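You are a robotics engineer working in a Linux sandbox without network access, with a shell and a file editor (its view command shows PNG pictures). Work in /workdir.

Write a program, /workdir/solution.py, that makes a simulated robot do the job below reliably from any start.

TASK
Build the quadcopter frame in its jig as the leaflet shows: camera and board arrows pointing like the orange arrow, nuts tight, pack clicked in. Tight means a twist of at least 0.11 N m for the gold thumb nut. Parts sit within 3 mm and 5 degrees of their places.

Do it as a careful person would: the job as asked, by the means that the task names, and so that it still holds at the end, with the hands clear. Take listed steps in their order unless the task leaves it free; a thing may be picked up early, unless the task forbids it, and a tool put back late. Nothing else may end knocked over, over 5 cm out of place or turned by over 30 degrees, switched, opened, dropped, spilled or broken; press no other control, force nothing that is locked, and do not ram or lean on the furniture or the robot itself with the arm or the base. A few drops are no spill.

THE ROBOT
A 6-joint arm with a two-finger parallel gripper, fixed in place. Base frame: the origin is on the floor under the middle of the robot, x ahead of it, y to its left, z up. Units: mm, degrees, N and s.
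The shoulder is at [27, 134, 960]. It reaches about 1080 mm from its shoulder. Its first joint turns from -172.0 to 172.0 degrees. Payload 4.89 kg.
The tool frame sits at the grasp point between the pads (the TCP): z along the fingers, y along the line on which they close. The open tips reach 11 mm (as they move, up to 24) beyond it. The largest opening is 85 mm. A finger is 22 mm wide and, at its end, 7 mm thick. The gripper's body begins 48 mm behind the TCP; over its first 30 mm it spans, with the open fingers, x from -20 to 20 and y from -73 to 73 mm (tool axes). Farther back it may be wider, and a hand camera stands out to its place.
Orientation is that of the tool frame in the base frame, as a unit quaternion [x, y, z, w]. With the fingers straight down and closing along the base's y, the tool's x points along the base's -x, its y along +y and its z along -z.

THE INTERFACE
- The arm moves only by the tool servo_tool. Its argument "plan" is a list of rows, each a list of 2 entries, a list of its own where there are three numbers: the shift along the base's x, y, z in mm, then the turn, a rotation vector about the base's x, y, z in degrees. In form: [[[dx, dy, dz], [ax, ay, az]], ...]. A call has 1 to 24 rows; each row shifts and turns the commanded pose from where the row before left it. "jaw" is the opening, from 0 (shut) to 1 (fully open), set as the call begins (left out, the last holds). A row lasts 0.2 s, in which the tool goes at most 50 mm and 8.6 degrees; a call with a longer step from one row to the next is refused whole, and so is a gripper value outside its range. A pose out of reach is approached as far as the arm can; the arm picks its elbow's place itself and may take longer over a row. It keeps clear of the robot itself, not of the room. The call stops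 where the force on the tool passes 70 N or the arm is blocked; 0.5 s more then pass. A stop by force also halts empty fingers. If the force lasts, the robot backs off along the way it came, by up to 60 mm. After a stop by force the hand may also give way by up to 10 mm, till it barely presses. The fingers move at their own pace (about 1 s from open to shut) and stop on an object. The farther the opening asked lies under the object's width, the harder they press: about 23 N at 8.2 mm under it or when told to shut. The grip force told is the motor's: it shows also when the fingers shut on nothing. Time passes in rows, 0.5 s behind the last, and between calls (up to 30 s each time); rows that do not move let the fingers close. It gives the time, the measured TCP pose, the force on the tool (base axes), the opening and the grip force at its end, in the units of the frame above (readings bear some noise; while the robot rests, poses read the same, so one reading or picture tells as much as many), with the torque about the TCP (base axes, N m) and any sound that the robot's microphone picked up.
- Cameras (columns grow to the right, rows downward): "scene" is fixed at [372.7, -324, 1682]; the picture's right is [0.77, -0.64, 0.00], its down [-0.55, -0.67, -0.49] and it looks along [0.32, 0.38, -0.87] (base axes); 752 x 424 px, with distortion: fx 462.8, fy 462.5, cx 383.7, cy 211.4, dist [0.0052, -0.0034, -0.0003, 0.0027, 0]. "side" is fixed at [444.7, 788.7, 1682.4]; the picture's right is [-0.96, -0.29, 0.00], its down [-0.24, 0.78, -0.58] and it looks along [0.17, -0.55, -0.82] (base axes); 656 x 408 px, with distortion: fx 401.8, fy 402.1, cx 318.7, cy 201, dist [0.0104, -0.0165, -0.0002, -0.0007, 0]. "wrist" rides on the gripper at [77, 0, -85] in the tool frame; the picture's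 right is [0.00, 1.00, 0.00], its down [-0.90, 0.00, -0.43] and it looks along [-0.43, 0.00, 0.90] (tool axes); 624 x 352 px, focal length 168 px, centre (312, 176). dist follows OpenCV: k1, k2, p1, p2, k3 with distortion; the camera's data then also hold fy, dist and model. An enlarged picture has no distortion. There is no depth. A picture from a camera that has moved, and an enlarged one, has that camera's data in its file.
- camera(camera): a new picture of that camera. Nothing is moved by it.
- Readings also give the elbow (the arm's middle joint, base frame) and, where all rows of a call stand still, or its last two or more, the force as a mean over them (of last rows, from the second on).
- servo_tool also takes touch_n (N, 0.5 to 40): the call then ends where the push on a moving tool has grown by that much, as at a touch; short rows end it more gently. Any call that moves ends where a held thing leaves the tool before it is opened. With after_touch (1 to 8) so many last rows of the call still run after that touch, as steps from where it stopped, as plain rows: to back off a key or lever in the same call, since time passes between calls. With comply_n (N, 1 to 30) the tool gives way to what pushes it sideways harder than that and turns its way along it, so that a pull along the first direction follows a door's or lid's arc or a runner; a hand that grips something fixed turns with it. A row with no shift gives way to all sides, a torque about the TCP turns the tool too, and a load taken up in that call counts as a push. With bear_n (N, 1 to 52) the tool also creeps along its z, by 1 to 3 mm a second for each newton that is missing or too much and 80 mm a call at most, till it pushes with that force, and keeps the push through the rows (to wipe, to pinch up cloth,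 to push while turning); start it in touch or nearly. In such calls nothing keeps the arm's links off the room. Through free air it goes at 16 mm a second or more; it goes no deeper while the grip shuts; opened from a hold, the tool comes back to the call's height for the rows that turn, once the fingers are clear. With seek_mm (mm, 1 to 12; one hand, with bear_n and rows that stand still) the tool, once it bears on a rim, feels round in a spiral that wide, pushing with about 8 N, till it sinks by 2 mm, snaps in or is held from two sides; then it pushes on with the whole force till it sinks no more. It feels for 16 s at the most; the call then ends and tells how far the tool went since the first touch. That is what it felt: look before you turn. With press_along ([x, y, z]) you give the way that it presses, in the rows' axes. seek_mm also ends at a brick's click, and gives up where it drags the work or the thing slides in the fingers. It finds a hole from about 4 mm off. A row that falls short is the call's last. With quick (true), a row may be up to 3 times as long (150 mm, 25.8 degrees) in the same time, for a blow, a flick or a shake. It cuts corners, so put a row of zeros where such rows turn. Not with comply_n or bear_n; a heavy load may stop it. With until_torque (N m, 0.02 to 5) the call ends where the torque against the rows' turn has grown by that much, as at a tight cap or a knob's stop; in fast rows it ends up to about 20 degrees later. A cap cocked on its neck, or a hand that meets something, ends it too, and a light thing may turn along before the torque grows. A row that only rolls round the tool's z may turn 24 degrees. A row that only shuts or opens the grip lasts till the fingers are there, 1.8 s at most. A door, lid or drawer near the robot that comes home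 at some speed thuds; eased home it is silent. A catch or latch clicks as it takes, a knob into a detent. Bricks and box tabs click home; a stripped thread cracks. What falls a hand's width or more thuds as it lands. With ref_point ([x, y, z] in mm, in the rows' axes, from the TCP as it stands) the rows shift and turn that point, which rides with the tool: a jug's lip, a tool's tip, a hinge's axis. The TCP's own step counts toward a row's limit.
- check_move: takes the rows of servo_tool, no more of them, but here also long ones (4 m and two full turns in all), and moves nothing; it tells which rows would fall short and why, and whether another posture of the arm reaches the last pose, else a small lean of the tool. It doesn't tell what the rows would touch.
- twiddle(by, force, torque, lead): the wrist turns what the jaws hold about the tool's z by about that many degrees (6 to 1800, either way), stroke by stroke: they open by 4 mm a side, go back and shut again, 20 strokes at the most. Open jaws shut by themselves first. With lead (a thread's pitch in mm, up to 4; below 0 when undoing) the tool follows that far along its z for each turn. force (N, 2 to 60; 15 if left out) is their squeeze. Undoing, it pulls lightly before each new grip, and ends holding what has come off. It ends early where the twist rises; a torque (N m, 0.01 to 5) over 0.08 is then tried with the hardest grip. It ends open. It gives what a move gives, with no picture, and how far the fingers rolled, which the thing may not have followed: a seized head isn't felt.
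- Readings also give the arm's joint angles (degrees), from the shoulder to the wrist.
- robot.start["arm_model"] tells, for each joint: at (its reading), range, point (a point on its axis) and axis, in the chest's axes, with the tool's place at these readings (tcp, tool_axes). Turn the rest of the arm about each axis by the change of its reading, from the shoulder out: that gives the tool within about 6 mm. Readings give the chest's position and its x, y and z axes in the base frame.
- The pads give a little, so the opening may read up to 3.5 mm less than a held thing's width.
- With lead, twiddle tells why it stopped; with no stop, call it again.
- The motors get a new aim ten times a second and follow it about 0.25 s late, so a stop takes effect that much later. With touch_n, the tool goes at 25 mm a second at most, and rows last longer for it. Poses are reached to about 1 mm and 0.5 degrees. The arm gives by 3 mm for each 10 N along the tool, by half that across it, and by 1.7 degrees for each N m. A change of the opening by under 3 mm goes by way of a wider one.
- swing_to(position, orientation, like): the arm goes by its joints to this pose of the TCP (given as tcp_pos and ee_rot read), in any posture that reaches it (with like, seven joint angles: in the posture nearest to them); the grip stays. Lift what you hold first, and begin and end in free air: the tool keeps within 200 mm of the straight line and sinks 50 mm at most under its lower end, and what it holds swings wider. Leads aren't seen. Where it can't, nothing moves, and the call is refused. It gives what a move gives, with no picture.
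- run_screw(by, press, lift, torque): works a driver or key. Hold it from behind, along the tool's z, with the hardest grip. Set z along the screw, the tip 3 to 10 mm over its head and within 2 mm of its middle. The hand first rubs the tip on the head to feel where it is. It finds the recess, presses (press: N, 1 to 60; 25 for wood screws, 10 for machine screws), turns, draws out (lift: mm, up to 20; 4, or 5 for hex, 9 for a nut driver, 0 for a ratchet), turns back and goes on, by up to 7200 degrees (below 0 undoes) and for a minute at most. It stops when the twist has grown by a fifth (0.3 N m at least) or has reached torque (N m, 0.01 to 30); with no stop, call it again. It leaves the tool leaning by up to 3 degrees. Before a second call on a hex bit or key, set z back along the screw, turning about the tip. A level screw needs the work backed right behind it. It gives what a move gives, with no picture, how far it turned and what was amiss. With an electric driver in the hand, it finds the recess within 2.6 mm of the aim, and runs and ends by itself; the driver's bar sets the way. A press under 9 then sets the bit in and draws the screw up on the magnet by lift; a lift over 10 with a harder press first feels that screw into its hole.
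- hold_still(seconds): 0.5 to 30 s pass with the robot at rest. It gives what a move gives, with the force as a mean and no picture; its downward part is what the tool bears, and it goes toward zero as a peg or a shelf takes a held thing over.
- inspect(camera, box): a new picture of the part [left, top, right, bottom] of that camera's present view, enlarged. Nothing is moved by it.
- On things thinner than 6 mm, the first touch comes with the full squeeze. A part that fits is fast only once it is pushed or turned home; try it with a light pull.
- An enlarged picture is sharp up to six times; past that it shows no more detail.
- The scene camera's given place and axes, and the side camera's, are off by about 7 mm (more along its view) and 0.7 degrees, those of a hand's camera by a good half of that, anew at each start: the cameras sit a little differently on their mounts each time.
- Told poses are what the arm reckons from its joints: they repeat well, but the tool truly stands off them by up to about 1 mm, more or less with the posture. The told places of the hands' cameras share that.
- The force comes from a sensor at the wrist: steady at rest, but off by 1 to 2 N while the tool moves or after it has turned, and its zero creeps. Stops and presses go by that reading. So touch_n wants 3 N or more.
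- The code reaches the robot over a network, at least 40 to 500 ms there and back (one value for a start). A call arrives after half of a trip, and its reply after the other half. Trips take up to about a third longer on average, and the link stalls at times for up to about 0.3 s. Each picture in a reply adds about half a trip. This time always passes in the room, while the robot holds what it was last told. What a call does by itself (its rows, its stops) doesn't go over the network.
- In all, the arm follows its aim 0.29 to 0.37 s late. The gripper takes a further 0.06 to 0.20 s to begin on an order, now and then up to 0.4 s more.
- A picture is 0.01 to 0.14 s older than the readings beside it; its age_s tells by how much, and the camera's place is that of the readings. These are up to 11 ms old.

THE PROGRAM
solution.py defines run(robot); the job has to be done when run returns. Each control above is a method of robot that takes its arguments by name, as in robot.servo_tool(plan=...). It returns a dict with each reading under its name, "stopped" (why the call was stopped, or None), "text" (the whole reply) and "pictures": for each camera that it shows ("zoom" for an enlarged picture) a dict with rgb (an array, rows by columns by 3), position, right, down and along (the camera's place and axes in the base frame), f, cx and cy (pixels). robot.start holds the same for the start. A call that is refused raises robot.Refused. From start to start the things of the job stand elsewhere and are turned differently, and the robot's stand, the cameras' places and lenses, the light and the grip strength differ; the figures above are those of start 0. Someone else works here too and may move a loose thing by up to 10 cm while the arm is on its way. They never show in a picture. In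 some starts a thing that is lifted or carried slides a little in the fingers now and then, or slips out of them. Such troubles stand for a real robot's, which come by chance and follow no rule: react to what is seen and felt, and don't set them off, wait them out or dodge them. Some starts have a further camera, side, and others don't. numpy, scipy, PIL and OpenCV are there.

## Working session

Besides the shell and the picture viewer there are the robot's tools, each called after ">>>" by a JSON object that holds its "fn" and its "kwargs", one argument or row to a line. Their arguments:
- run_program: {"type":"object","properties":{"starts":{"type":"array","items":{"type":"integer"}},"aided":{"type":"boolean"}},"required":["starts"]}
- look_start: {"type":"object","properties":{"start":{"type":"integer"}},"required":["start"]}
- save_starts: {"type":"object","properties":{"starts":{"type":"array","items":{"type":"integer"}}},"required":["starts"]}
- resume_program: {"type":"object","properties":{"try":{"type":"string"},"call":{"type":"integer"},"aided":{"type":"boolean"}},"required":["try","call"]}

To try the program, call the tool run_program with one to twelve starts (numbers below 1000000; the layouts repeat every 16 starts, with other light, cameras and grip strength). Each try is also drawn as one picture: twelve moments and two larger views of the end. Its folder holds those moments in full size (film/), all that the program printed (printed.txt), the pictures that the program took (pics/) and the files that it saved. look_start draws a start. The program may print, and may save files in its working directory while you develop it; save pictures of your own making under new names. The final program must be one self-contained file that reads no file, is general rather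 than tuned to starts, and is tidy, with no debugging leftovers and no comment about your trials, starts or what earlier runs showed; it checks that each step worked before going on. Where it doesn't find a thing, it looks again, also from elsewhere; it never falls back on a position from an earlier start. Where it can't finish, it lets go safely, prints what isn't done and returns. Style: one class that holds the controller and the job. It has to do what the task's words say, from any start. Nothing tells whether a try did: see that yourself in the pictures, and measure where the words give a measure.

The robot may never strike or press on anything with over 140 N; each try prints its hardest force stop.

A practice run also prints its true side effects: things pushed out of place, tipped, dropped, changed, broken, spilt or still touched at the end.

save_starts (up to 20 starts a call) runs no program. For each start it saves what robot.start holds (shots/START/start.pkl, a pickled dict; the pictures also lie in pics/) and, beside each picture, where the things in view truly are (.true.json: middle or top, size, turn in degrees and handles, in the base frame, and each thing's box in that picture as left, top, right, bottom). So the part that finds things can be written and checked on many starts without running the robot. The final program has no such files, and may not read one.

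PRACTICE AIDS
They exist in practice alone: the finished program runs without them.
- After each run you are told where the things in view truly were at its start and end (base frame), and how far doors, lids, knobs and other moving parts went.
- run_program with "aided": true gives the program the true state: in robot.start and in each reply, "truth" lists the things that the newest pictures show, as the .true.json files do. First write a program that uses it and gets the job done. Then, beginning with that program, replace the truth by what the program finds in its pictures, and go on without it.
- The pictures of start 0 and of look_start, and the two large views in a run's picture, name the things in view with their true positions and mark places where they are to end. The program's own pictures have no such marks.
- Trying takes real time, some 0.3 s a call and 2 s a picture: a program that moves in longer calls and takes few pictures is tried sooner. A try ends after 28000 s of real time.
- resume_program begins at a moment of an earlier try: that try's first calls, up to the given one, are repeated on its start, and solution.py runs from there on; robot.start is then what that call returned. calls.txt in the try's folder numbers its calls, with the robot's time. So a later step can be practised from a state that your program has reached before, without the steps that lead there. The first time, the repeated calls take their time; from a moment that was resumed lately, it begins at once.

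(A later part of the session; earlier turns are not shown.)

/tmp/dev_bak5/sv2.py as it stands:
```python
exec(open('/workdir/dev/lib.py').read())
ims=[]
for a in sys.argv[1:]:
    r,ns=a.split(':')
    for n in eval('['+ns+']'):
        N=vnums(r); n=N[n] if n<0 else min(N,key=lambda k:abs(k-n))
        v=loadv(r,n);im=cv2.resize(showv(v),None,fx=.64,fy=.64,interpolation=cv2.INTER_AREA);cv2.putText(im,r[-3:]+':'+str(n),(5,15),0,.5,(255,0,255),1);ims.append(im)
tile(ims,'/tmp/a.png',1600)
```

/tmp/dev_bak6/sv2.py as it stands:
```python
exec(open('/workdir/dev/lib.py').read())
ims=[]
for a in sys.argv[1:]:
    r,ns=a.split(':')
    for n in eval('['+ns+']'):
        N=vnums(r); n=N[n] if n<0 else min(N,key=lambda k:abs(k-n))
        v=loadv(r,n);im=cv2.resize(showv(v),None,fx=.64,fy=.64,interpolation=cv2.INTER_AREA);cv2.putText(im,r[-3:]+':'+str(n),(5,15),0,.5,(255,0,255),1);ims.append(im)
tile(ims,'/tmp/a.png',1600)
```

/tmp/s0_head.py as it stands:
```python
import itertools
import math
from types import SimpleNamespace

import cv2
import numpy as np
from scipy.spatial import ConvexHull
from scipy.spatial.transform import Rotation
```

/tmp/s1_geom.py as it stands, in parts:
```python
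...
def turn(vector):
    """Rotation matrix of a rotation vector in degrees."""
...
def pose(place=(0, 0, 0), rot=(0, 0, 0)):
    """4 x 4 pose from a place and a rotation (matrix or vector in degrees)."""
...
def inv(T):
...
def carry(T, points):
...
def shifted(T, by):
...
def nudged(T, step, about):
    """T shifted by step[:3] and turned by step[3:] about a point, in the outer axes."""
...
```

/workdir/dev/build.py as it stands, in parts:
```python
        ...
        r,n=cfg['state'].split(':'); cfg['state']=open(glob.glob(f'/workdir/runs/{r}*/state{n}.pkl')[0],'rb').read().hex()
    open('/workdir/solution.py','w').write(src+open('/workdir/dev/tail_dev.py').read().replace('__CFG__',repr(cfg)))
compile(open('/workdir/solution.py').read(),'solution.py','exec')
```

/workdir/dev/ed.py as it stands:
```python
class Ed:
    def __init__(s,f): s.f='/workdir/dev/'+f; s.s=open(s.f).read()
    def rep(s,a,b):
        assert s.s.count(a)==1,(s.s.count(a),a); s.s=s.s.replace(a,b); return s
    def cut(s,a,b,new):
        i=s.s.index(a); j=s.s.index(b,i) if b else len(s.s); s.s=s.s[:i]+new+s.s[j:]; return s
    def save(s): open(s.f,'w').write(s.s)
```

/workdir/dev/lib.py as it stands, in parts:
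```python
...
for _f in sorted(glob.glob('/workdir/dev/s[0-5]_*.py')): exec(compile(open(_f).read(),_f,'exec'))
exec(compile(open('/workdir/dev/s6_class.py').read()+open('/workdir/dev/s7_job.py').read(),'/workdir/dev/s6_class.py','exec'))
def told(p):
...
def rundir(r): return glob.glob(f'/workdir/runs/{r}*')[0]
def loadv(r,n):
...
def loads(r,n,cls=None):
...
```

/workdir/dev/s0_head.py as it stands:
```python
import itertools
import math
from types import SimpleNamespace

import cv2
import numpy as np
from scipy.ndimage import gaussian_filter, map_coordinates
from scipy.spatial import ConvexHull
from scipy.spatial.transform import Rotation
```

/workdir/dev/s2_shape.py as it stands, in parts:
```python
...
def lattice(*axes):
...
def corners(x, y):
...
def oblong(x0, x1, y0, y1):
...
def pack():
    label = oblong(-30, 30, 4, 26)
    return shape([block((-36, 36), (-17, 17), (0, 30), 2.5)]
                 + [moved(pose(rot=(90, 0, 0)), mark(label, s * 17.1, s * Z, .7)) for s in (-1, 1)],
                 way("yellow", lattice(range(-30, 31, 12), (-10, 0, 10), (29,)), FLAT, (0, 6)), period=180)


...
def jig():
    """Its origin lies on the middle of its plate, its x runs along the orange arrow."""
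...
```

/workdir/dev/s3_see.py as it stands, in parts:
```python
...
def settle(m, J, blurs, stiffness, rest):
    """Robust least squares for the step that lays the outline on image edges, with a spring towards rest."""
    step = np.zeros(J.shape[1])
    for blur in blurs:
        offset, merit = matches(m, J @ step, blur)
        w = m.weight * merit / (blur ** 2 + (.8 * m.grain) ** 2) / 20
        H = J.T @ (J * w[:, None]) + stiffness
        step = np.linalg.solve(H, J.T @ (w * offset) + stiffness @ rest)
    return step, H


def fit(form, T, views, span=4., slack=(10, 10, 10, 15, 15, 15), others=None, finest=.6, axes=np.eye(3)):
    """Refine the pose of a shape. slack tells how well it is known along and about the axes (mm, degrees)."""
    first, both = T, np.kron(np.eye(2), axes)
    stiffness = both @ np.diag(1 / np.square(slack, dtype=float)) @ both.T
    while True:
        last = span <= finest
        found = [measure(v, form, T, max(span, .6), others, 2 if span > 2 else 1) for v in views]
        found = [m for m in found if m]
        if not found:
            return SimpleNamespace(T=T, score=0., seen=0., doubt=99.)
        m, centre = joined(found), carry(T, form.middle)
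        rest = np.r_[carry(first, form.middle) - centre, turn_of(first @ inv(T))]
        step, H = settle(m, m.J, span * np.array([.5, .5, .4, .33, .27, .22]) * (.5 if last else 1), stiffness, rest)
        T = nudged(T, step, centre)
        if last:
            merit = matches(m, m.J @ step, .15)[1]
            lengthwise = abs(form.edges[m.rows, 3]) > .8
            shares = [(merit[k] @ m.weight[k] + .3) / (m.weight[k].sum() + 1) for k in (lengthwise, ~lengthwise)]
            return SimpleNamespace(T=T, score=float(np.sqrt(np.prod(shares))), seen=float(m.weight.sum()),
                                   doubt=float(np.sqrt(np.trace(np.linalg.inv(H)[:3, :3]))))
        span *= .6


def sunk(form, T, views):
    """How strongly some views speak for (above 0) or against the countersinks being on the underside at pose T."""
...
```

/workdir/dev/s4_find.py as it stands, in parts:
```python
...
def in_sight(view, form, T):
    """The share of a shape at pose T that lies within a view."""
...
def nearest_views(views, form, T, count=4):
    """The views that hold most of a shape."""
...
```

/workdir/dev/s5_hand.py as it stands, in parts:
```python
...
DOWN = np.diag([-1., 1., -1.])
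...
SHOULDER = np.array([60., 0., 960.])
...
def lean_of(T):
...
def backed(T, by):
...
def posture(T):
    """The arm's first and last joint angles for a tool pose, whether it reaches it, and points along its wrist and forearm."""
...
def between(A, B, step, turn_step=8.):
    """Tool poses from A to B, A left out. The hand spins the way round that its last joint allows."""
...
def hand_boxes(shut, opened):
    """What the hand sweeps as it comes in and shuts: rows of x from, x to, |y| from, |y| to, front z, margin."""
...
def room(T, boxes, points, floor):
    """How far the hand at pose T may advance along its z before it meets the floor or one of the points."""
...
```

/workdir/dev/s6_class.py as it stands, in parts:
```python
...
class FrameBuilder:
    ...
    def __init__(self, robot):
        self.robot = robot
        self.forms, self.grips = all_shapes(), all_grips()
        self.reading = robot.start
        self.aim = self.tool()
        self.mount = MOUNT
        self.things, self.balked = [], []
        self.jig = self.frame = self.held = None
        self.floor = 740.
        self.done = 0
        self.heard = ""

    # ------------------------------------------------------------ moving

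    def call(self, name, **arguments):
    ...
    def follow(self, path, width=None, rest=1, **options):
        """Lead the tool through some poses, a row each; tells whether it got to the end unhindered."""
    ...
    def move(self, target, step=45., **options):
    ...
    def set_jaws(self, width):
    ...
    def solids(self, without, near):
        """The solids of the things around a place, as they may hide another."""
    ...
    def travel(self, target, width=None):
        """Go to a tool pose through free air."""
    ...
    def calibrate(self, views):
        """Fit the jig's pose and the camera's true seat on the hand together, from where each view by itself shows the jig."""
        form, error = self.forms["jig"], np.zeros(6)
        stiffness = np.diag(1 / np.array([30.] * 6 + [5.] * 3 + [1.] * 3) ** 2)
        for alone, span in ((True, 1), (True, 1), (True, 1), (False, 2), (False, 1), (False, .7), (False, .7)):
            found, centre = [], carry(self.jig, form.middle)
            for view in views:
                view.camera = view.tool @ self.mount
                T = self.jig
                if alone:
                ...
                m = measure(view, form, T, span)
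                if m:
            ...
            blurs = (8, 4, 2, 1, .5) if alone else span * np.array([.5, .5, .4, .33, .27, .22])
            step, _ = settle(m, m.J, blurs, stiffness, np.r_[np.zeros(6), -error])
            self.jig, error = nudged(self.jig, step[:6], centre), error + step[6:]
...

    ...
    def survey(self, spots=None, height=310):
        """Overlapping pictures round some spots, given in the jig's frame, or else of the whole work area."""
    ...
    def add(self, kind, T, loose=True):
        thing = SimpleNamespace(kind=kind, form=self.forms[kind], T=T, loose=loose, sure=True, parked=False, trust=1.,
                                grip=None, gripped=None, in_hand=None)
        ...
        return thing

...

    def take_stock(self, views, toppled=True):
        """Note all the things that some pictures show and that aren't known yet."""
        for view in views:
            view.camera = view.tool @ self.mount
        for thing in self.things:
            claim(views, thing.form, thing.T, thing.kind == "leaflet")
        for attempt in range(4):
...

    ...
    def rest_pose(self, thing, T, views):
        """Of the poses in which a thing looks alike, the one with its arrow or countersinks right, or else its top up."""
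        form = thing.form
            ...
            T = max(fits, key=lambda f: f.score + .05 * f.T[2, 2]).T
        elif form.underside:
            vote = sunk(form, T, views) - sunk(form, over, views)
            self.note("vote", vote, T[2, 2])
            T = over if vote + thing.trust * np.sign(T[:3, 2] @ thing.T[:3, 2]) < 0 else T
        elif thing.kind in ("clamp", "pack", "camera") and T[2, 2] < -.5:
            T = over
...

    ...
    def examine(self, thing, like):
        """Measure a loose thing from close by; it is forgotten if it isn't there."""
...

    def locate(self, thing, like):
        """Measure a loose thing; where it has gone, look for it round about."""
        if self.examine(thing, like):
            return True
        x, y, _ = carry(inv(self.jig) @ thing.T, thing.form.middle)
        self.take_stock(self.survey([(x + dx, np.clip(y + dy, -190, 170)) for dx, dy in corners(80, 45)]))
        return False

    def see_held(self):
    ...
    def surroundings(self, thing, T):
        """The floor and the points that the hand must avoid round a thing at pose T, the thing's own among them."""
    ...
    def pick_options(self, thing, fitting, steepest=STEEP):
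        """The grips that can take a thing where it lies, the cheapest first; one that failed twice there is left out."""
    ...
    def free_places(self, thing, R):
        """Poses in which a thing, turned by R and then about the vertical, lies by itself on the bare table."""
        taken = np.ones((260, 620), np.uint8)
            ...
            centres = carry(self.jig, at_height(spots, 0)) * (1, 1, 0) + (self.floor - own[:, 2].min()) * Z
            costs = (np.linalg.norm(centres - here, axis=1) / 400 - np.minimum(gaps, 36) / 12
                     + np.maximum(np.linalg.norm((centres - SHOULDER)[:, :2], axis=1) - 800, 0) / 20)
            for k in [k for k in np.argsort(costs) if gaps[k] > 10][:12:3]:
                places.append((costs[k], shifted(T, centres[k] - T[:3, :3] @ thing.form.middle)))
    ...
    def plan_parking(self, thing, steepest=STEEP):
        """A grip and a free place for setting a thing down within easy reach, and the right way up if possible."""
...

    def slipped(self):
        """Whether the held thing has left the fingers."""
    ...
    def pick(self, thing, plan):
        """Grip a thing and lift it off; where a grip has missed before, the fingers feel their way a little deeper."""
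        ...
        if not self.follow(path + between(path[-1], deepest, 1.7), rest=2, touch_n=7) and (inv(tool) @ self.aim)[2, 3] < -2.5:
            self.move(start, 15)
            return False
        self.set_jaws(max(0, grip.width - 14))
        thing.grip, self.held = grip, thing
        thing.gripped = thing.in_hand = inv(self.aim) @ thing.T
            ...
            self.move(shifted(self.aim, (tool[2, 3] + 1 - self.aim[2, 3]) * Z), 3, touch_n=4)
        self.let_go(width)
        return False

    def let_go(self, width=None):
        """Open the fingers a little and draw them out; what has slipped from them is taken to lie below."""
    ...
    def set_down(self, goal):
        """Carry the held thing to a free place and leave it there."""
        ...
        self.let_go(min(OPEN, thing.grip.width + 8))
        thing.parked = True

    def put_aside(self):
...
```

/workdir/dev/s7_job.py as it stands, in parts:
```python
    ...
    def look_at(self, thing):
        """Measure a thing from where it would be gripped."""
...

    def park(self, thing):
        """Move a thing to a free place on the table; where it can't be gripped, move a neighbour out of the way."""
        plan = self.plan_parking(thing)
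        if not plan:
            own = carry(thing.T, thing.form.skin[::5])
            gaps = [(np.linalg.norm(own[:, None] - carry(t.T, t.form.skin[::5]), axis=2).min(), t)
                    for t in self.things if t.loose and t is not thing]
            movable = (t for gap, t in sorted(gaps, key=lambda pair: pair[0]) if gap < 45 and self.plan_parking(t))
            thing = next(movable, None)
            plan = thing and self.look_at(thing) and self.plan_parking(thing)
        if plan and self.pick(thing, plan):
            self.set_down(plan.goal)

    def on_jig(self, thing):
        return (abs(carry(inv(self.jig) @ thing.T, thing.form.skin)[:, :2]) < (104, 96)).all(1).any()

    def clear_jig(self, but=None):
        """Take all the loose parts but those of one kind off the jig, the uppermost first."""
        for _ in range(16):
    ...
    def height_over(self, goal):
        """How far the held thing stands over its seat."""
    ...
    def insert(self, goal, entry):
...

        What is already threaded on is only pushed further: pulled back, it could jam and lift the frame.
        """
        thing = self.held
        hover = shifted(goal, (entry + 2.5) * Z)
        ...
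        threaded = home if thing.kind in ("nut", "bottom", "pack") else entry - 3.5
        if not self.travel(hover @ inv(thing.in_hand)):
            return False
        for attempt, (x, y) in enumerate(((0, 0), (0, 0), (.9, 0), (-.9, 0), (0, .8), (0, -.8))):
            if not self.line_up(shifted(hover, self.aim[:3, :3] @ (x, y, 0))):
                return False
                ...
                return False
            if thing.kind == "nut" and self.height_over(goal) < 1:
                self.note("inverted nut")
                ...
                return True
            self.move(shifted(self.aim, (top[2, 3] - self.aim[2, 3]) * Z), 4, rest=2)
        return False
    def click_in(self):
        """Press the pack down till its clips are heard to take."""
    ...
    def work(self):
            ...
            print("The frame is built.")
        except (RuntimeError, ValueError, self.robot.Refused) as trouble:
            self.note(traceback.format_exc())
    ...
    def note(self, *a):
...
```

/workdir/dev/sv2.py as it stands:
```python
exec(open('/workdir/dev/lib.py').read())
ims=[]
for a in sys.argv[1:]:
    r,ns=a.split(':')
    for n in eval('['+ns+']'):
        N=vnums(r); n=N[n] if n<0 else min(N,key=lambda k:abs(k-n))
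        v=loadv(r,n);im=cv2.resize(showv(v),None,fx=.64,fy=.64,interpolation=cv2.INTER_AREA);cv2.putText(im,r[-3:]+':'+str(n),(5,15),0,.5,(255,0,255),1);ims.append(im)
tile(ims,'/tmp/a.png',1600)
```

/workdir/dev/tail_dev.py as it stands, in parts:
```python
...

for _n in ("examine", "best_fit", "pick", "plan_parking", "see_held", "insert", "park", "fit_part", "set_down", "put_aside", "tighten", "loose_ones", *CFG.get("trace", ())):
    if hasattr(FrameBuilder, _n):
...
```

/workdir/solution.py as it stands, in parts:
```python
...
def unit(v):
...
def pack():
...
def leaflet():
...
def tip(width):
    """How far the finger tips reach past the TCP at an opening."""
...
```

```bash
cd /workdir/dev; python - <<'EOF'
from ed import Ed
Ed('s0_head.py').rep("from scipy.spatial import ConvexHull\n","from scipy.spatial import ConvexHull, cKDTree\n").save()
Ed('s2_shape.py').rep("label = oblong(-30, 30, 4, 26)","label = oblong(-30, 30, 4.1, 22.9)").save()
e=Ed('s6_class.py')
e.rep('''        self.heard = ""

    # ---''','''        self.heard = ""
        self.dice = np.random.default_rng(0)

    # ---''')
e.rep("parked=False, trust=1.,","parked=[], trust=1.,")
e.rep('''        thing.parked = True
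''','''        thing.parked.append(carry(goal, thing.form.middle))
''')
e.rep('''            costs = (np.linalg.norm(centres - here, axis=1) / 400 - np.minimum(gaps, 36) / 12
                     + np.maximum(np.linalg.norm((centres - SHOULDER)[:, :2], axis=1) - 800, 0) / 20)
''','''            costs = (np.linalg.norm(centres - here, axis=1) / 400 - np.minimum(gaps, 36) / 12 + (gaps < 20)
                     + np.maximum(np.linalg.norm((centres - SHOULDER)[:, :2], axis=1) - 800, 0) / 20
                     + sum(2 * (np.linalg.norm(centres - before, axis=1) < 40) for before in thing.parked))
''')
e.rep('''        """Poses in which a thing, turned by R and then about the vertical, lies by itself on the bare table."""''',
      '''        """Poses in which a thing, turned by R and then about the vertical, lies alone on the table; new and roomy ones first."""''')
e.rep('''    def take_stock(self, views, toppled=True):
        """Note all the things that some pictures show and that aren't known yet."""
        for view in views:
            view.camera = view.tool @ self.mount
        for thing in self.things:
''','''    def gone(self, thing, views):
        """Whether some pictures take in a thing's place and don't show it there."""
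        form = thing.form
        near = [view for view in nearest_views(views, form, thing.T) if in_sight(view, form, thing.T) > .9]
        return bool(near) and fit(form, thing.T, near, 3, form.slack, self.solids(thing, carry(thing.T, form.middle)), 1.5).score < .3

    def take_stock(self, views, toppled=True):
        """Note all the things that some pictures show and that aren't known yet, or not where they were."""
        for view in views:
            view.camera = view.tool @ self.mount
        for thing in [t for t in self.things if t.loose and self.gone(t, views)]:
            self.examine(thing, self.aim)
        for thing in self.things:
''')
e.rep('''        """Of the poses in which a thing looks alike, the one with its arrow or countersinks right, or else its top up."""''',
'''        """Of the poses in which a thing looks alike, the one with its arrow, countersinks or label right, or else its top up."""''')
e.rep('''        elif form.underside:
            vote = sunk(form, T, views) - sunk(form, over, views)
''','''        elif thing.kind in ("nut", "pack"):
            if thing.kind == "nut":
                vote = sunk(form, T, views) - sunk(form, over, views)
            else:
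                vote = 40 * (fit(form, T, views, 1.5).score - fit(form, over, views, 1.5).score) + 1.5 * T[2, 2]
''')
e.rep('''("clamp", "pack", "camera") and T[2, 2]''','''("clamp", "camera") and T[2, 2]''')
e.rep('''    def locate(self, thing, like):
        """Measure a loose thing; where it has gone, look for it round about."""
        if self.examine(thing, like):
            return True
        x, y, _ = carry(inv(self.jig) @ thing.T, thing.form.middle)
        self.take_stock(self.survey([(x + dx, np.clip(y + dy, -190, 170)) for dx, dy in corners(80, 45)]))
        return False
''','''    def look_round(self, thing):
        """Take stock of what lies round a thing's place."""
        x, y, _ = carry(inv(self.jig) @ thing.T, thing.form.middle)
        self.take_stock(self.survey([(x + dx, np.clip(y + dy, -190, 170)) for dx, dy in corners(80, 45)]))

    def locate(self, thing, like):
        """Measure a loose thing; where it has gone, look for it round about."""
        there = self.examine(thing, like)
        if not there:
            self.look_round(thing)
        return there
''')
e.rep('''            self.move(start, 15)
            return False
        self.set_jaws(max(0, grip.width - 14))''','''            self.move(start, 15)
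            self.look_round(thing)
            return False
        self.set_jaws(max(0, grip.width - 14))''')
e.rep('''        self.let_go(width)
        return False
''','''        self.let_go(width)
        self.look_round(thing)
        return False
''')
e.rep('''    def slipped(self):''','''    def touches(self, thing, others, floor):
        """Tool poses in which just the tips of the shut fingers rest on a thing, the most upright and central first."""
        own, boxes = carry(thing.T, thing.form.skin), hand_boxes(0, 0)
        offsets = [0 * X] + [thing.form.reach * share * turn(a * Z) @ X for share in (.3, .6) for a in range(0, 360, 60)]
        leans = [0 * X] + [lean * turn(a * Z) @ X for lean in (14, 28) for a in range(0, 360, 45)]
        for lean, offset, yaw in itertools.product(leans, offsets, range(0, 360, 30)):
            T = backed(pose(carry(thing.T, thing.form.middle) + offset, turn(lean) @ turn(yaw * Z) @ DOWN), 70)
            ahead = room(T, boxes[:1], own, floor)
            if posture(T).within and ahead <= room(T, boxes, own, floor) and ahead + 2 < room(T, boxes, others, floor):
                yield backed(T, -ahead)

    def plan_drag(self, thing):
        """Where to rest the shut fingers on a thing, and by what shift to draw it into the open."""
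        own, (points, floor) = carry(thing.T, thing.form.skin), self.surroundings(thing, thing.T)
        others = points[:-len(own)]
        obstacles = cKDTree(np.r_[others[others[:, 2] > own[:, 2].min() + 1.5], [SHOULDER]])
        ways = []
        for a, length in lattice(range(0, 360, 20), (12, 24, 36)):
            shift = length * turn(a * Z) @ X
            gaps = [obstacles.query(own + shift * s / length)[0].min() for s in np.arange(0, length + 1, 3)]
            ways.append((min(gaps[-1], 25) + 20 * min(min(gaps) - min(gaps[0], 3), 0) + 5 * self.dice.random(), shift))
        touches = list(itertools.islice(self.touches(thing, others, floor), 200))
        for _, shift in sorted(ways, key=lambda way: -way[0]):
            for T in touches:
                if all(room(shifted(T, k * shift), hand_boxes(0, 0), others, floor) > 2 for k in (.25, .5, .75, 1)):
                    return T, shift
        return None

    def drag(self, thing, touch, shift):
        """Slide a thing along under the shut fingers."""
        self.travel(backed(touch, 25), 0)
        self.set_jaws(0)
        self.follow(between(self.aim, backed(touch, -2), 2), touch_n=3)
        self.move(shifted(self.aim, -1.5 * Z), rest=2)
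        self.move(shifted(self.aim, shift), 3, touch_n=10)
        self.move(backed(self.aim, 35), 10)
        thing.T, thing.sure = shifted(thing.T, shift / 2), False

    def slipped(self):''')
e.save()
e=Ed('s7_job.py')
e.cut('    def park(self, thing):','    def on_jig','''    def park(self, thing):
        """Move a thing to a free place. Where it can't be gripped, move a neighbour away, or else drag it into the open."""
        plan = self.plan_parking(thing)
        if not plan:
            own = carry(thing.T, thing.form.skin[::5])
            gaps = [(np.linalg.norm(own[:, None] - carry(t.T, t.form.skin[::5]), axis=2).min(), t)
                    for t in self.things if t.loose and t is not thing]
            movable = (t for gap, t in sorted(gaps, key=lambda pair: pair[0]) if gap < 45 and self.plan_parking(t))
            neighbour = next(movable, None)
            if not neighbour:
                way = self.plan_drag(thing)
                return way and self.drag(thing, *way)
            thing = neighbour
            plan = self.look_at(thing) and self.plan_parking(thing)
        if plan and self.pick(thing, plan):
            self.set_down(plan.goal)

''')
e.cut('''            if thing.kind == "nut" and self.height_over(goal) < 1:''','''            self.move(shifted(self.aim, (top[2, 3]''','''            height = self.height_over(goal)
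            sunk_in = height < 1 and thing.kind == "nut"
            if height < threaded and not sunk_in and (thing.kind != "pack" or self.click_in()):
                return True
            silent += height < 1
            if sunk_in or silent > 1:
                self.note("inverted")
                thing.gripped = thing.in_hand = thing.in_hand @ pose(2 * thing.form.middle[2] * Z, 180 * X)
                thing.trust = 99.
                self.move(top, 4)
                return False
''')
e.rep('''        if not self.travel(hover @ inv(thing.in_hand)):
            return False
''','''        if not self.travel(hover @ inv(thing.in_hand)):
            return False
        silent = 0
''')
e.rep('''could jam and lift the frame.
''','''could jam and lift the frame.
        A nut that sinks right down, or a pack that does so twice without a click, is upside down.
''')
e.save()
e=Ed('tail_dev.py')
e.rep('"tighten", "loose_ones",','"tighten", "loose_ones", "plan_drag", "drag", "look_round",').save()
EOF
sed -n '/def insert/,/def click_in/p' s7_job.py
cat > /tmp/t19.py <<'EOF'
exec(open('/workdir/dev/lib.py').read())
def at(r,n):
    st=max(k for k in (int(x[5:-4]) for x in os.listdir(rundir(r)) if x.startswith('state')) if k<n)
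    b=loads(r,st); v=loadv(r,n); fixed=[t for t in b.things if not t.loose]
    b.things=list(fixed)
    for k,T in v.d['things']:
        if not any(t.kind==k and np.allclose(t.T,T) for t in fixed): b.add(k,T)
    b.aim=v.tool
    return b,st
if __name__=='__main__':
  for r,n,kind in (('029_start295',497,'clamp'),('029_start301',601,'nut')):
    b,st=at(r,n)
    t=[t for t in b.things if t.kind==kind and t.loose and b.on_jig(t)][0]
    for k in range(4):
        t0=time.process_time(); w=b.plan_drag(t)
        print(r,st,carry(inv(b.jig)@t.T,t.form.middle).round(),w and (carry(inv(b.jig)@w[0],24.3*Z).round(),round(lean_of(w[0])),(w[1]@b.jig[:3,:3]).round()),'%.1f s'%(time.process_time()-t0))
        if w:
            T0=t.T; t.T=shifted(t.T,w[1]); print('   options after',len(b.pick_options(t,False))); t.T=T0
    b.n=n; b.level=0
    state={k:v for k,v in vars(b).items() if k not in ('robot','forms','grips','reading')}
    for t in b.things: t.form=None
    pickle.dump(state,open(rundir(r)+f'/state{n}.pkl','wb'))
  b,_=at('029_start291',869); t=[t for t in b.things if t.kind=='pack'][0]
  V=[loadv('029_start291',n) for n in (867,869)]
  for n in ((867,869),(883,885),(841,843)):
    V=[loadv('029_start291',k) for k in n]; T=[T for k,T in V[1].d['things'] if k=='pack'][0]; T=fit(t.form,T,V,5,t.form.slack).T
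    over=nudged(T,np.r_[0,0,0,180*T[:3,0]],carry(T,t.form.middle)); print(n,T[2,2],fit(t.form,T,V,1.5).score,fit(t.form,over,V,1.5).score)
EOF
python /tmp/t19.py
```

```text
    def insert(self, goal, entry):
        """Lower the held thing over its guides; tells whether it is on them. If not, it is lifted clear again.

        What is already threaded on is only pushed further: pulled back, it could jam and lift the frame.
        A nut that sinks right down, or a pack that does so twice without a click, is upside down.
        """
        thing = self.held
        hover = shifted(goal, (entry + 2.5) * Z)
        home = {"nut": 5.7, "bottom": 1.6}.get(thing.kind, 2.2)
        threaded = home if thing.kind in ("nut", "bottom", "pack") else entry - 3.5
        if not self.travel(hover @ inv(thing.in_hand)):
            return False
        silent = 0
        for attempt, (x, y) in enumerate(((0, 0), (0, 0), (.9, 0), (-.9, 0), (0, .8), (0, -.8))):
            if not self.line_up(shifted(hover, self.aim[:3, :3] @ (x, y, 0))):
                return False
            top, self.heard = self.aim, ""
            self.follow(between(top, shifted(top, -(entry + 5.5) * Z), 2), touch_n=5 + attempt / 2)
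            self.note("inserted", self.height_over(goal))
            if self.holding() and home < self.height_over(goal) < (np.inf if attempt % 2 else threaded):
                self.bear(8, seek_mm=2)
                self.note("sought", self.height_over(goal))
            if not self.holding():
                return False
            height = self.height_over(goal)
            sunk_in = height < 1 and thing.kind == "nut"
            if height < threaded and not sunk_in and (thing.kind != "pack" or self.click_in()):
                return True
            silent += height < 1
            if sunk_in or silent > 1:
                self.note("inverted")
                thing.gripped = thing.in_hand = thing.in_hand @ pose(2 * thing.form.middle[2] * Z, 180 * X)
                thing.trust = 99.
                self.move(top, 4)
                return False
            self.move(shifted(self.aim, (top[2, 3] - self.aim[2, 3]) * Z), 4, rest=2)
        return False

    def click_in(self):
029_start295 442 [104.  37.   8.] (array([104.,  37.,  12.]), 0, array([12.,  2., -0.])) 0.4 s
   options after 41
029_start295 442 [104.  37.   8.] (array([104.,  37.,  12.]), 0, array([12., -2.,  0.])) 0.4 s
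   options after 43
029_start295 442 [104.  37.   8.] (array([104.,  37.,  12.]), 0, array([12., -2.,  0.])) 0.4 s
   options after 43
029_start295 442 [104.  37.   8.] (array([104.,  37.,  12.]), 0, array([12.,  2., -0.])) 0.4 s
   options after 41
029_start301 563 [ 74. -48.   7.] (array([ 79., -48.,  15.]), 28, array([35., -6., -0.])) 2.5 s
   options after 86
029_start301 563 [ 74. -48.   7.] (array([ 79., -48.,  15.]), 28, array([35., -6., -0.])) 2.5 s
   options after 86
029_start301 563 [ 74. -48.   7.] (array([ 79., -48.,  15.]), 28, array([35., -6., -0.])) 2.5 s
   options after 86
029_start301 563 [ 74. -48.   7.] (array([ 76., -46.,  15.]), 14, array([35.,  6., -0.])) 2.4 s
   options after 111
(867, 869) -0.029035328374511747 0.6293811726384447 0.7122090074877261
(883, 885) 0.9989452509971498 0.6519586570708583 0.7344558013501893
(841, 843) 0.9999416948041369 0.7207674426360525 0.6957109016785983
```

```bash
cd /workdir/dev; sed -i 's/vote = 40 \* (fit/vote = 50 * (fit/' s6_class.py; python build.py tight=0 state=029_start295:497 stop=6; sed -n 495,499p /workdir/runs/029_start295/calls.txt | cut -c1-150
```

```text
495 985.5 s inspect
496 987.9 s servo_tool
497 988.0 s inspect
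498 992.5 s servo_tool
499 992.6 s inspect
```

>>> {"fn": "resume_program", "kwargs": {
  "try": "029_start295",
  "call": 497
}}

```text
start 295: the program ran to its end; ended at 1187 s after 112 calls; force stops 0; side effects: none; picture: runs/030_start295/film.png
truly, at the start (base frame, mm): studded bottom plate middle [602.0, 186.0, 778.0], turned -166.0 degrees; motor arm middle [749.0, 439.0, 765.0], turned -91.0 degrees; motor arm middle [598.0, 466.0, 762.0], turned -64.0 degrees; motor arm middle [878.0, 218.0, 751.0], turned -82.0 degrees; motor arm middle [812.0, 74.0, 765.0], turned 73.0 degrees; red clamp plate middle [815.0, -102.0, 759.0], turned -90.0 degrees; blue speed controller middle [815.0, -195.0, 759.0], turned 0.0 degrees; green flight controller middle [815.0, -278.0, 759.0], turned 90.0 degrees; purple video board middle [735.0, -278.0, 759.0], turned -90.0 degrees; orange camera mount middle [709.0, -405.0, 756.0], turned -109.0 degrees; blue aerial mount middle [664.0, 46.0, 762.0], turned 79.0 degrees; clip plate middle [547.0, -215.0, 747.0], turned 67.0 degrees; gold thumb nut middle [796.0, -43.0, 748.0], turned 162.0 degrees; gold thumb nut middle [868.0, -27.0, 745.0], turned 107.0 degrees; gold thumb nut middle [679.0, 135.0, 751.0], turned -111.0 degrees; gold thumb nut middle [870.0, 60.0, 745.0], turned -152.0 degrees
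truly, at the end (base frame, mm): studded bottom plate middle [745.0, 99.0, 779.0], turned 90.0 degrees; motor arm middle [793.0, 147.0, 778.0], turned 45.0 degrees; motor arm middle [698.0, 147.0, 778.0], turned 135.0 degrees; motor arm middle [697.0, 52.0, 778.0], turned -135.0 degrees; motor arm middle [793.0, 51.0, 778.0], turned -45.0 degrees; red clamp plate middle [745.0, 100.0, 765.0], turned 90.0 degrees; blue speed controller middle [815.0, -195.0, 759.0], turned 0.0 degrees; green flight controller middle [815.0, -278.0, 759.0], turned 90.0 degrees; purple video board middle [735.0, -278.0, 759.0], turned -90.0 degrees; orange camera mount middle [709.0, -405.0, 756.0], turned -109.0 degrees; blue aerial mount middle [587.0, -348.0, 749.0], turned -90.0 degrees; clip plate middle [547.0, -215.0, 747.0], turned 67.0 degrees; gold thumb nut middle [649.0, -413.0, 745.0], turned 68.0 degrees; gold thumb nut middle [868.0, -27.0, 745.0], turned 107.0 degrees; gold thumb nut middle [576.0, 355.0, 745.0], turned 98.0 degrees; gold thumb nut middle [870.0, 60.0, 745.0], turned -152.0 degrees
Stopped, as dev stop. Not fitted: blue, green, purple, aerial, camera, clip, nut, nut, nut, nut, pack
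done 6 calls 609 time 1187.4 cpu 13.864238206
```

```bash
cd /workdir/dev; python lg.py 030_start295 497 620 180 | grep -v -E "see_held|fit->|line up" | head -40; python build.py tight=0 state=029_start301:601 stop=15; rm -rf /tmp/dev_bak7; cp -r /workdir/dev /tmp/dev_bak7
```

```text
544 CHECKPOINT 544 done 5 cpu 6
548 examine <clamp [781.1 -5. 754.5] yaw -81 tilt 20>  -> True <clamp [781.3 -5.2 754. ] yaw -82 tilt 21>
548 plan_parking <clamp [781.3 -5.2 754. ] yaw -82 tilt 21> 60 -> None
548 plan_parking <clamp [781.3 -5.2 754. ] yaw -82 tilt 21> -> None
548 plan_drag <clamp [781.3 -5.2 754. ] yaw -82 tilt 21> -> ([[781.31 -5.23 782.63] [ 46.6 -173.9 -0. ]],[ -6. -10.39 0. ])
555 drag <clamp [781.3 -5.2 754. ] yaw -82 tilt 21> [[781.31 -5.23 782.63] [ 46.6 -173.9 -0. ]] [ -6. -10.39 0. ] -> None
559 examine <clamp [778.3 -10.4 754. ] yaw -82 tilt 21>  -> True <clamp [779.3 -7.5 753.7] yaw -78 tilt 21>
563 examine <clamp [779.3 -7.5 753.7] yaw -78 tilt 21>  -> True <clamp [779.5 -7.4 753.7] yaw -78 tilt 21>
563 plan_parking <clamp [779.5 -7.4 753.7] yaw -78 tilt 21> 60 -> None
563 plan_parking <clamp [779.5 -7.4 753.7] yaw -78 tilt 21> -> None
563 plan_drag <clamp [779.5 -7.4 753.7] yaw -78 tilt 21> -> ([[779.46 -7.39 783.31] [ 0. 180. 0.]],[-9.19 -7.71 0. ])
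569 drag <clamp [779.5 -7.4 753.7] yaw -78 tilt 21> [[779.46 -7.39 783.31] [ 0. 180. 0.]] [-9.19 -7.71 0. ] -> None
573 examine <clamp [774.9 -11.2 753.7] yaw -78 tilt 21>  -> True <clamp [778.1 -8.2 753.5] yaw -76 tilt 23>
577 examine <clamp [778.1 -8.2 753.5] yaw -76 tilt 23>  -> True <clamp [778.2 -8.3 753.4] yaw -76 tilt 23>
577 plan_parking <clamp [778.2 -8.3 753.4] yaw -76 tilt 23> -> <plan w54 at[ 3. 0. 24.] pitch18 d2.3 gap7 c3.7>
583 pick <clamp [778.2 -8.3 753.4] yaw -76 tilt 23> <plan w54 at[ 3. 0. 24.] pitch18 d2.3 gap7 c3.7> -> True
586 *  {'touch_n': 3.5} z762.80 F [0.1 0.1 0.1]  w 54.10 | stopped in row 7: TOUCH
588 set_down [[563.47 436.08 739.75] [ 0. 0. 89.8]] -> None
593 examine <clamp [563.5 436.1 742.3] yaw 90 tilt 0>  -> True <clamp [563.4 435.2 740.6] yaw 90 tilt 0>
599 pick <clamp [563.4 435.2 740.6] yaw 90 tilt 0> <plan w54 at[ 0. 0. 22.] pitch0 d1.1 gap7 c1.7> -> True
604 *  {'touch_n': 5.0} z784.00 F [0.4 0.1 0.3]  w 54.10 | stopped in row 17: TOUCH
604 inserted 0.11
604 insert  28 -> True
608 in place <fit 0.78 m0.00 seen385 [[744.23 99.5 763.34] [-0.1 0.2 89.6]]> [[ 0.07 0.04 -0.1 ] [ 0. 0.2 -0.2]]
608 fit_part clamp [[0. 0. 8.] [0. 0. 0.]] 28 -> None
608 CHECKPOINT 608 done 6 cpu 14
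608 Traceback (most recent call last):
```

>>> {"fn": "resume_program", "kwargs": {
  "try": "029_start301",
  "call": 601
}}

```text
start 301: the program ran to its end; ended at 1420 s after 115 calls; force stops 0; side effects: none; picture: runs/031_start301/film.png
truly, at the start (base frame, mm): studded bottom plate middle [588.0, 212.0, 773.0], turned 104.0 degrees; motor arm middle [849.0, 397.0, 775.0], turned 162.0 degrees; motor arm middle [776.0, 297.0, 775.0], turned 80.0 degrees; motor arm middle [737.0, -7.0, 765.0], turned -111.0 degrees; motor arm middle [884.0, -4.0, 765.0], turned -108.0 degrees; red clamp plate middle [855.0, -192.0, 759.0], turned -90.0 degrees; blue speed controller middle [855.0, -285.0, 759.0], turned 0.0 degrees; green flight controller middle [856.0, -368.0, 759.0], turned 90.0 degrees; purple video board middle [776.0, -368.0, 759.0], turned -90.0 degrees; orange camera mount middle [739.0, -268.0, 762.0], turned -156.0 degrees; blue aerial mount middle [753.0, -451.0, 750.0], turned 52.0 degrees; clip plate middle [568.0, -233.0, 757.0], turned -93.0 degrees; gold thumb nut middle [750.0, 107.0, 751.0], turned 104.0 degrees; gold thumb nut middle [925.0, 28.0, 745.0], turned -87.0 degrees; gold thumb nut middle [963.0, -416.0, 745.0], turned 133.0 degrees; gold thumb nut middle [621.0, -418.0, 745.0], turned -104.0 degrees
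truly, at the end (base frame, mm): studded bottom plate middle [795.0, 0.0, 779.0], turned 90.0 degrees; motor arm middle [843.0, 48.0, 778.0], turned 44.0 degrees; motor arm middle [747.0, -48.0, 778.0], turned -135.0 degrees; motor arm middle [747.0, 48.0, 778.0], turned 135.0 degrees; motor arm middle [843.0, -48.0, 778.0], turned -46.0 degrees; red clamp plate middle [795.0, 0.0, 765.0], turned -89.0 degrees; blue speed controller middle [795.0, 0.0, 771.0], turned -90.0 degrees; green flight controller middle [795.0, 0.0, 779.0], turned -90.0 degrees; purple video board middle [795.0, 0.0, 787.0], turned -90.0 degrees; orange camera mount middle [795.0, -77.0, 775.0], turned -90.0 degrees; blue aerial mount middle [794.0, 98.0, 784.0], turned -89.0 degrees; clip plate middle [794.0, 0.0, 799.0], turned -90.0 degrees; gold thumb nut middle [816.0, -70.0, 804.0], turned 131.0 degrees; gold thumb nut middle [774.0, 70.0, 804.0], turned -90.0 degrees; gold thumb nut middle [963.0, -416.0, 745.0], turned 133.0 degrees; gold thumb nut middle [751.0, -70.0, 753.0], turned -145.0 degrees
Stopped, as the nut could not be fitted. Not fitted: nut, nut, pack
done 14 calls 716 time 1420.1 cpu 119.193222082
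```

```bash
cd /workdir/dev; python lg.py 031_start301 601 720 200 | grep -v -E "see_held|fit->|line up|plan_parking" | head -44;  python sv2.py 031_start301:605,613,615,627,629,641,700,-1
```

```text
648 CHECKPOINT 648 done 14 cpu 6
652 examine <nut [747.2 -74.3 753.1] yaw 127 tilt 90>  -> True <nut [747. -74.3 752.6] yaw -54 tilt 90>
652 plan_drag <nut [747. -74.3 752.6] yaw -54 tilt 90> -> ([[746.95 -90.07 782.2 ] [ 0. 174.7 43.5]],[ 2.08 -11.82 0. ])
656 *  {'touch_n': 3} z782.40 F [0.6 0.1 0.4]  w 0.00 | stopped in row 15: TOUCH
659 drag <nut [747. -74.3 752.6] yaw -54 tilt 90> [[746.95 -90.07 782.2 ] [ 0. 174.7 43.5]] [ 2.08 -11.82 0. ] -> None
663 examine <nut [748. -80.2 752.6] yaw -54 tilt 90>  -> True <nut [750.9 -69.6 751.9] yaw -55 tilt 90>
667 examine <nut [750.9 -69.6 751.9] yaw -55 tilt 90>  -> True <nut [750.3 -69.7 753.1] yaw 126 tilt 90>
667 plan_drag <nut [750.3 -69.7 753.1] yaw 126 tilt 90> -> None
671 examine <nut [750.3 -69.7 753.1] yaw 126 tilt 90>  -> True <nut [750.9 -69.6 752. ] yaw -54 tilt 90>
671 plan_drag <nut [750.9 -69.6 752. ] yaw -54 tilt 90> -> None
675 examine <nut [750.9 -69.6 752. ] yaw -54 tilt 90>  -> True <nut [750.8 -69.7 752.2] yaw -54 tilt 90>
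675 plan_drag <nut [750.8 -69.7 752.2] yaw -54 tilt 90> -> None
679 examine <nut [750.8 -69.7 752.2] yaw -54 tilt 90>  -> True <nut [750.9 -69.6 752.1] yaw 126 tilt 90>
679 plan_drag <nut [750.9 -69.6 752.1] yaw 126 tilt 90> -> None
683 examine <nut [750.9 -69.6 752.1] yaw 126 tilt 90>  -> True <nut [750.3 -69.7 752.9] yaw -53 tilt 89>
683 plan_drag <nut [750.3 -69.7 752.9] yaw -53 tilt 89> -> None
687 examine <nut [750.3 -69.7 752.9] yaw -53 tilt 89>  -> True <nut [751.3 -69.5 751.7] yaw 126 tilt 90>
687 plan_drag <nut [751.3 -69.5 751.7] yaw 126 tilt 90> -> None
691 examine <nut [751.3 -69.5 751.7] yaw 126 tilt 90>  -> True <nut [751.4 -69.5 751.5] yaw 126 tilt 90>
691 plan_drag <nut [751.4 -69.5 751.5] yaw 126 tilt 90> -> None
695 examine <nut [751.4 -69.5 751.5] yaw 126 tilt 90>  -> True <nut [750.8 -69.5 752.4] yaw -54 tilt 90>
695 plan_drag <nut [750.8 -69.5 752.4] yaw -54 tilt 90> -> None
699 examine <nut [750.8 -69.5 752.4] yaw -54 tilt 90>  -> True <nut [751.3 -69.5 751.8] yaw 126 tilt 90>
699 plan_drag <nut [751.3 -69.5 751.8] yaw 126 tilt 90> -> None
703 examine <nut [751.3 -69.5 751.8] yaw 126 tilt 90>  -> True <nut [750.8 -69.8 752.6] yaw 126 tilt 90>
703 plan_drag <nut [750.8 -69.8 752.6] yaw 126 tilt 90> -> None
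707 examine <nut [750.8 -69.8 752.6] yaw 126 tilt 90>  -> True <nut [751.1 -69.5 752.2] yaw 126 tilt 90>
707 plan_drag <nut [751.1 -69.5 752.2] yaw 126 tilt 90> -> None
711 examine <nut [751.1 -69.5 752.2] yaw 126 tilt 90>  -> True <nut [751.4 -69.5 751.6] yaw 126 tilt 90>
711 plan_drag <nut [751.4 -69.5 751.6] yaw 126 tilt 90> -> None
715 examine <nut [751.4 -69.5 751.6] yaw 126 tilt 90>  -> True <nut [751.2 -69.6 751.8] yaw 126 tilt 90>
715 plan_drag <nut [751.2 -69.6 751.8] yaw 126 tilt 90> -> None
715 Traceback (most recent call last):
```

View /tmp/a.png

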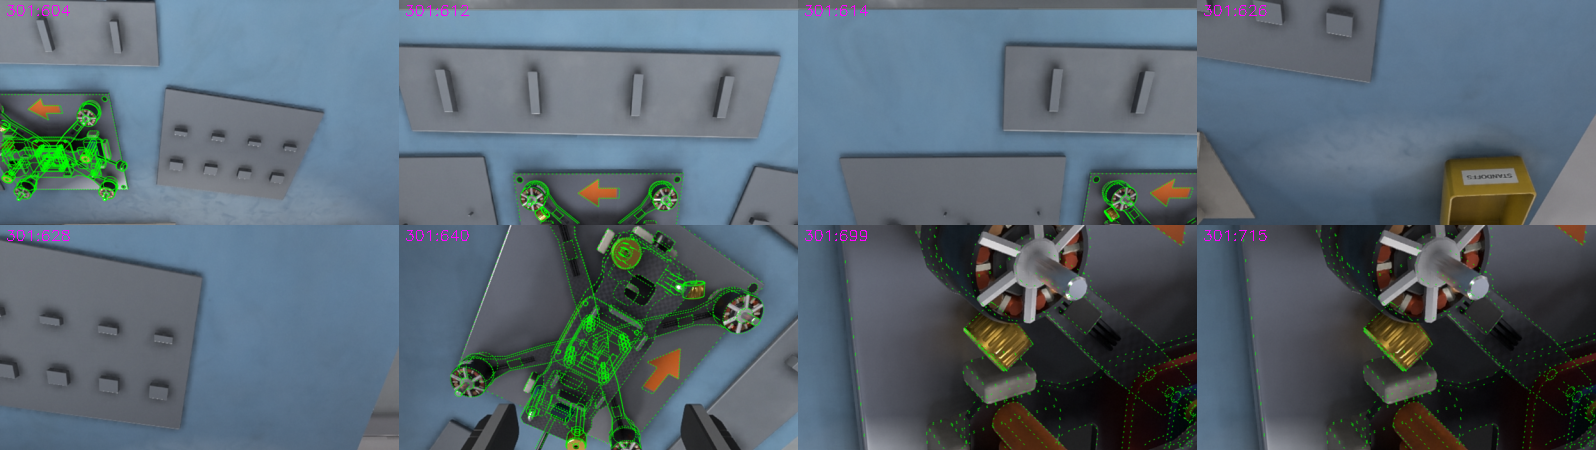

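```bash
cd /workdir/dev; python - <<'EOF'
from ed import Ed
e=Ed('s6_class.py')
e.rep('''        touches = list(itertools.islice(self.touches(thing, others, floor), 200))
        for _, shift in sorted(ways, key=lambda way: -way[0]):
            for T in touches:
''','''        touches = list(itertools.islice(self.touches(thing, others, floor), 300))
        for _, shift in sorted(ways, key=lambda way: -way[0]):
            for T in sorted(touches, key=lambda T: (carry(T, tip(0) * Z) + 20 * T[:3, 2] * (-1, -1, 0)) @ unit(shift) + lean_of(T) / 2):
''')
e.rep('''        """Where to rest the shut fingers on a thing, and by what shift to draw it into the open."""''',
'''        """A shift that takes a thing into the open, and where to rest the shut fingers on it for that: well to the rear."""''')
e.rep("self.follow(between(self.aim, backed(touch, -2), 2), touch_n=3)","self.follow(between(self.aim, backed(touch, -8), 2), touch_n=3)")
e.rep("self.move(shifted(self.aim, -1.5 * Z), rest=2)","self.move(shifted(self.aim, -2 * Z), rest=2)")
e.rep("+ 5 * self.dice.random(), shift))","+ length / 8 + 5 * self.dice.random(), shift))")
e.save()
e=Ed('s7_job.py')
e.rep("except (RuntimeError, ValueError, self.robot.Refused) as trouble:","except Exception as trouble:").save()
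e=Ed('s0_head.py')
if not e.s.startswith('"""'):
    e.s='''"""Builds the quadcopter frame in its jig, in the order of the leaflet.

Each part has an edge model that is fitted to enlarged pictures of the wrist camera, whose seat on
the hand is first calibrated on the jig. A part is measured where it lies, gripped where the hand
has room, lined up over its guides by sight and lowered by touch. Each step is checked: by a
picture, by the twist on a nut, by the click of the pack. What lies in the way, on its side or out
of easy reach is first set down elsewhere; what slips from the fingers is looked for and fetched.

Units are mm, degrees and N. Poses are 4 x 4 matrices in the base frame unless said otherwise.
"""
'''+e.s
e.save()
EOF
python build.py final=1; cd /workdir; python -m pyflakes solution.py 2>&1 | head; wc -l solution.py; awk 'length>135' solution.py | wc -l; grep -n -E "note|checkpoint|traceback|open\(|P\(" solution.py | grep -v '"""'
python - <<'EOF'
import ast,re
s=open('/workdir/solution.py').read(); t=ast.parse(s)
names=[n.name for n in ast.walk(t) if isinstance(n,ast.FunctionDef)]+[x.id for n in t.body if isinstance(n,ast.Assign) for tg in n.targets for x in ast.walk(tg) if isinstance(x,ast.Name)]
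print('unused',[n for n in names if len(re.findall(r'\b'+n+r'\b',s))<2])
print([k for k in ('doubt','underside','rests','ups','ends','slopes','grain','rank') if len(re.findall(r'\b'+k+r'\b',s))<3])
EOF
cd dev; python /tmp/t19.py 2>&1 | head -16; tail -32 /workdir/solution.py
```

```text
python3.13: No module named pyflakes
1816 solution.py
6
unused ['run', '__init__']
['doubt']
029_start295 442 [104.  37.   8.] (array([84., 48., 17.]), 0, array([12.,  2., -0.])) 0.7 s
   options after 41
029_start295 442 [104.  37.   8.] (array([84., 48., 17.]), 0, array([12., -2.,  0.])) 0.7 s
   options after 43
029_start295 442 [104.  37.   8.] (array([84., 48., 17.]), 0, array([12., -2.,  0.])) 0.7 s
   options after 43
029_start295 442 [104.  37.   8.] (array([84., 48., 17.]), 0, array([12.,  2., -0.])) 0.7 s
   options after 41
029_start301 563 [ 74. -48.   7.] (array([ 77., -46.,  16.]), 28, array([35., -6., -0.])) 2.8 s
   options after 86
029_start301 563 [ 74. -48.   7.] (array([ 77., -46.,  16.]), 28, array([35., -6., -0.])) 2.8 s
   options after 86
029_start301 563 [ 74. -48.   7.] (array([ 77., -46.,  16.]), 28, array([35., -6., -0.])) 2.9 s
   options after 86
029_start301 563 [ 74. -48.   7.] (array([ 76., -46.,  15.]), 14, array([35.,  6., -0.])) 2.8 s
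   options after 111
                self.let_go()
            elif not self.tighten():
                thing.T = plan.goal
                continue
            if self.in_place(thing, plan.goal) or kind in ("nut", "pack"):
                thing.loose = False
                return
        raise RuntimeError(f"the {kind} could not be fitted")

    def build(self):
        self.get_bearings()
        if any(map(self.missing, PARTS)):
            self.clear_jig()
            self.take_stock(self.circle_jig())
        for kind, seat, entry in STEPS:
            self.fit_part(kind, seat, entry)
            self.done += 1

    def work(self):
        """Do the job as far as it goes, and end with the hand empty and clear of the work."""
        try:
            self.build()
            print("The frame is built.")
        except Exception as trouble:
            print(f"Stopped, as {trouble}. Not fitted:", ", ".join(kind for kind, _, _ in STEPS[self.done:]))
            if self.held:
                self.put_aside()
        self.move(shifted(self.aim, max(0, self.floor + 200 - self.aim[2, 3]) * Z), 30)


def run(robot):
    FrameBuilder(robot).work()
```

```bash
cd /workdir/dev; python - <<'EOF'
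from ed import Ed
e=Ed('s3_see.py')
e.rep("score=0., seen=0., doubt=99.)","score=0., seen=0.)")
e.rep(''', seen=float(m.weight.sum()),
                                   doubt=float(np.sqrt(np.trace(np.linalg.inv(H)[:3, :3]))))''',", seen=float(m.weight.sum()))")
e.rep("step, H = settle(","step = settle(")
e.rep('''        H = J.T @ (J * w[:, None]) + stiffness
        step = np.linalg.solve(H, J.T @ (w * offset) + stiffness @ rest)
    return step, H''','''        step = np.linalg.solve(J.T @ (J * w[:, None]) + stiffness, J.T @ (w * offset) + stiffness @ rest)
    return step''')
e.save()
Ed('s6_class.py').rep("step, _ = settle(","step = settle(").save()
EOF
grep -n "settle(" s*.py | cut -c1-100; python build.py final=1; OMP_NUM_THREADS=1 python /tmp/t16.py 029_start293 | cut -c1-170; cp /workdir/solution.py /workdir/dev/final_v1.py; rm -rf /tmp/dev_bak7; cp -r /workdir/dev /tmp/dev_bak7; df -h /workdir | tail -1
```

```text
s3_see.py:138:def settle(m, J, blurs, stiffness, rest):
s3_see.py:160:        step = settle(m, m.J, span * np.array([.5, .5, .4, .33, .27, .22]) * (.5 if la
s6_class.py:199:            step = settle(m, m.J, blurs, stiffness, np.r_[np.zeros(6), -error])
029_start293 k23 start off [-1.4  3.   0.9] old 3.29 new 0.23 err [-2.7 -2.7  3.9] [ 1.15 -0.57  0.27] dmount 1.93 jigz 746.37 t1.5
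/dev/vda        252G  7.9G   74G  10% /
```

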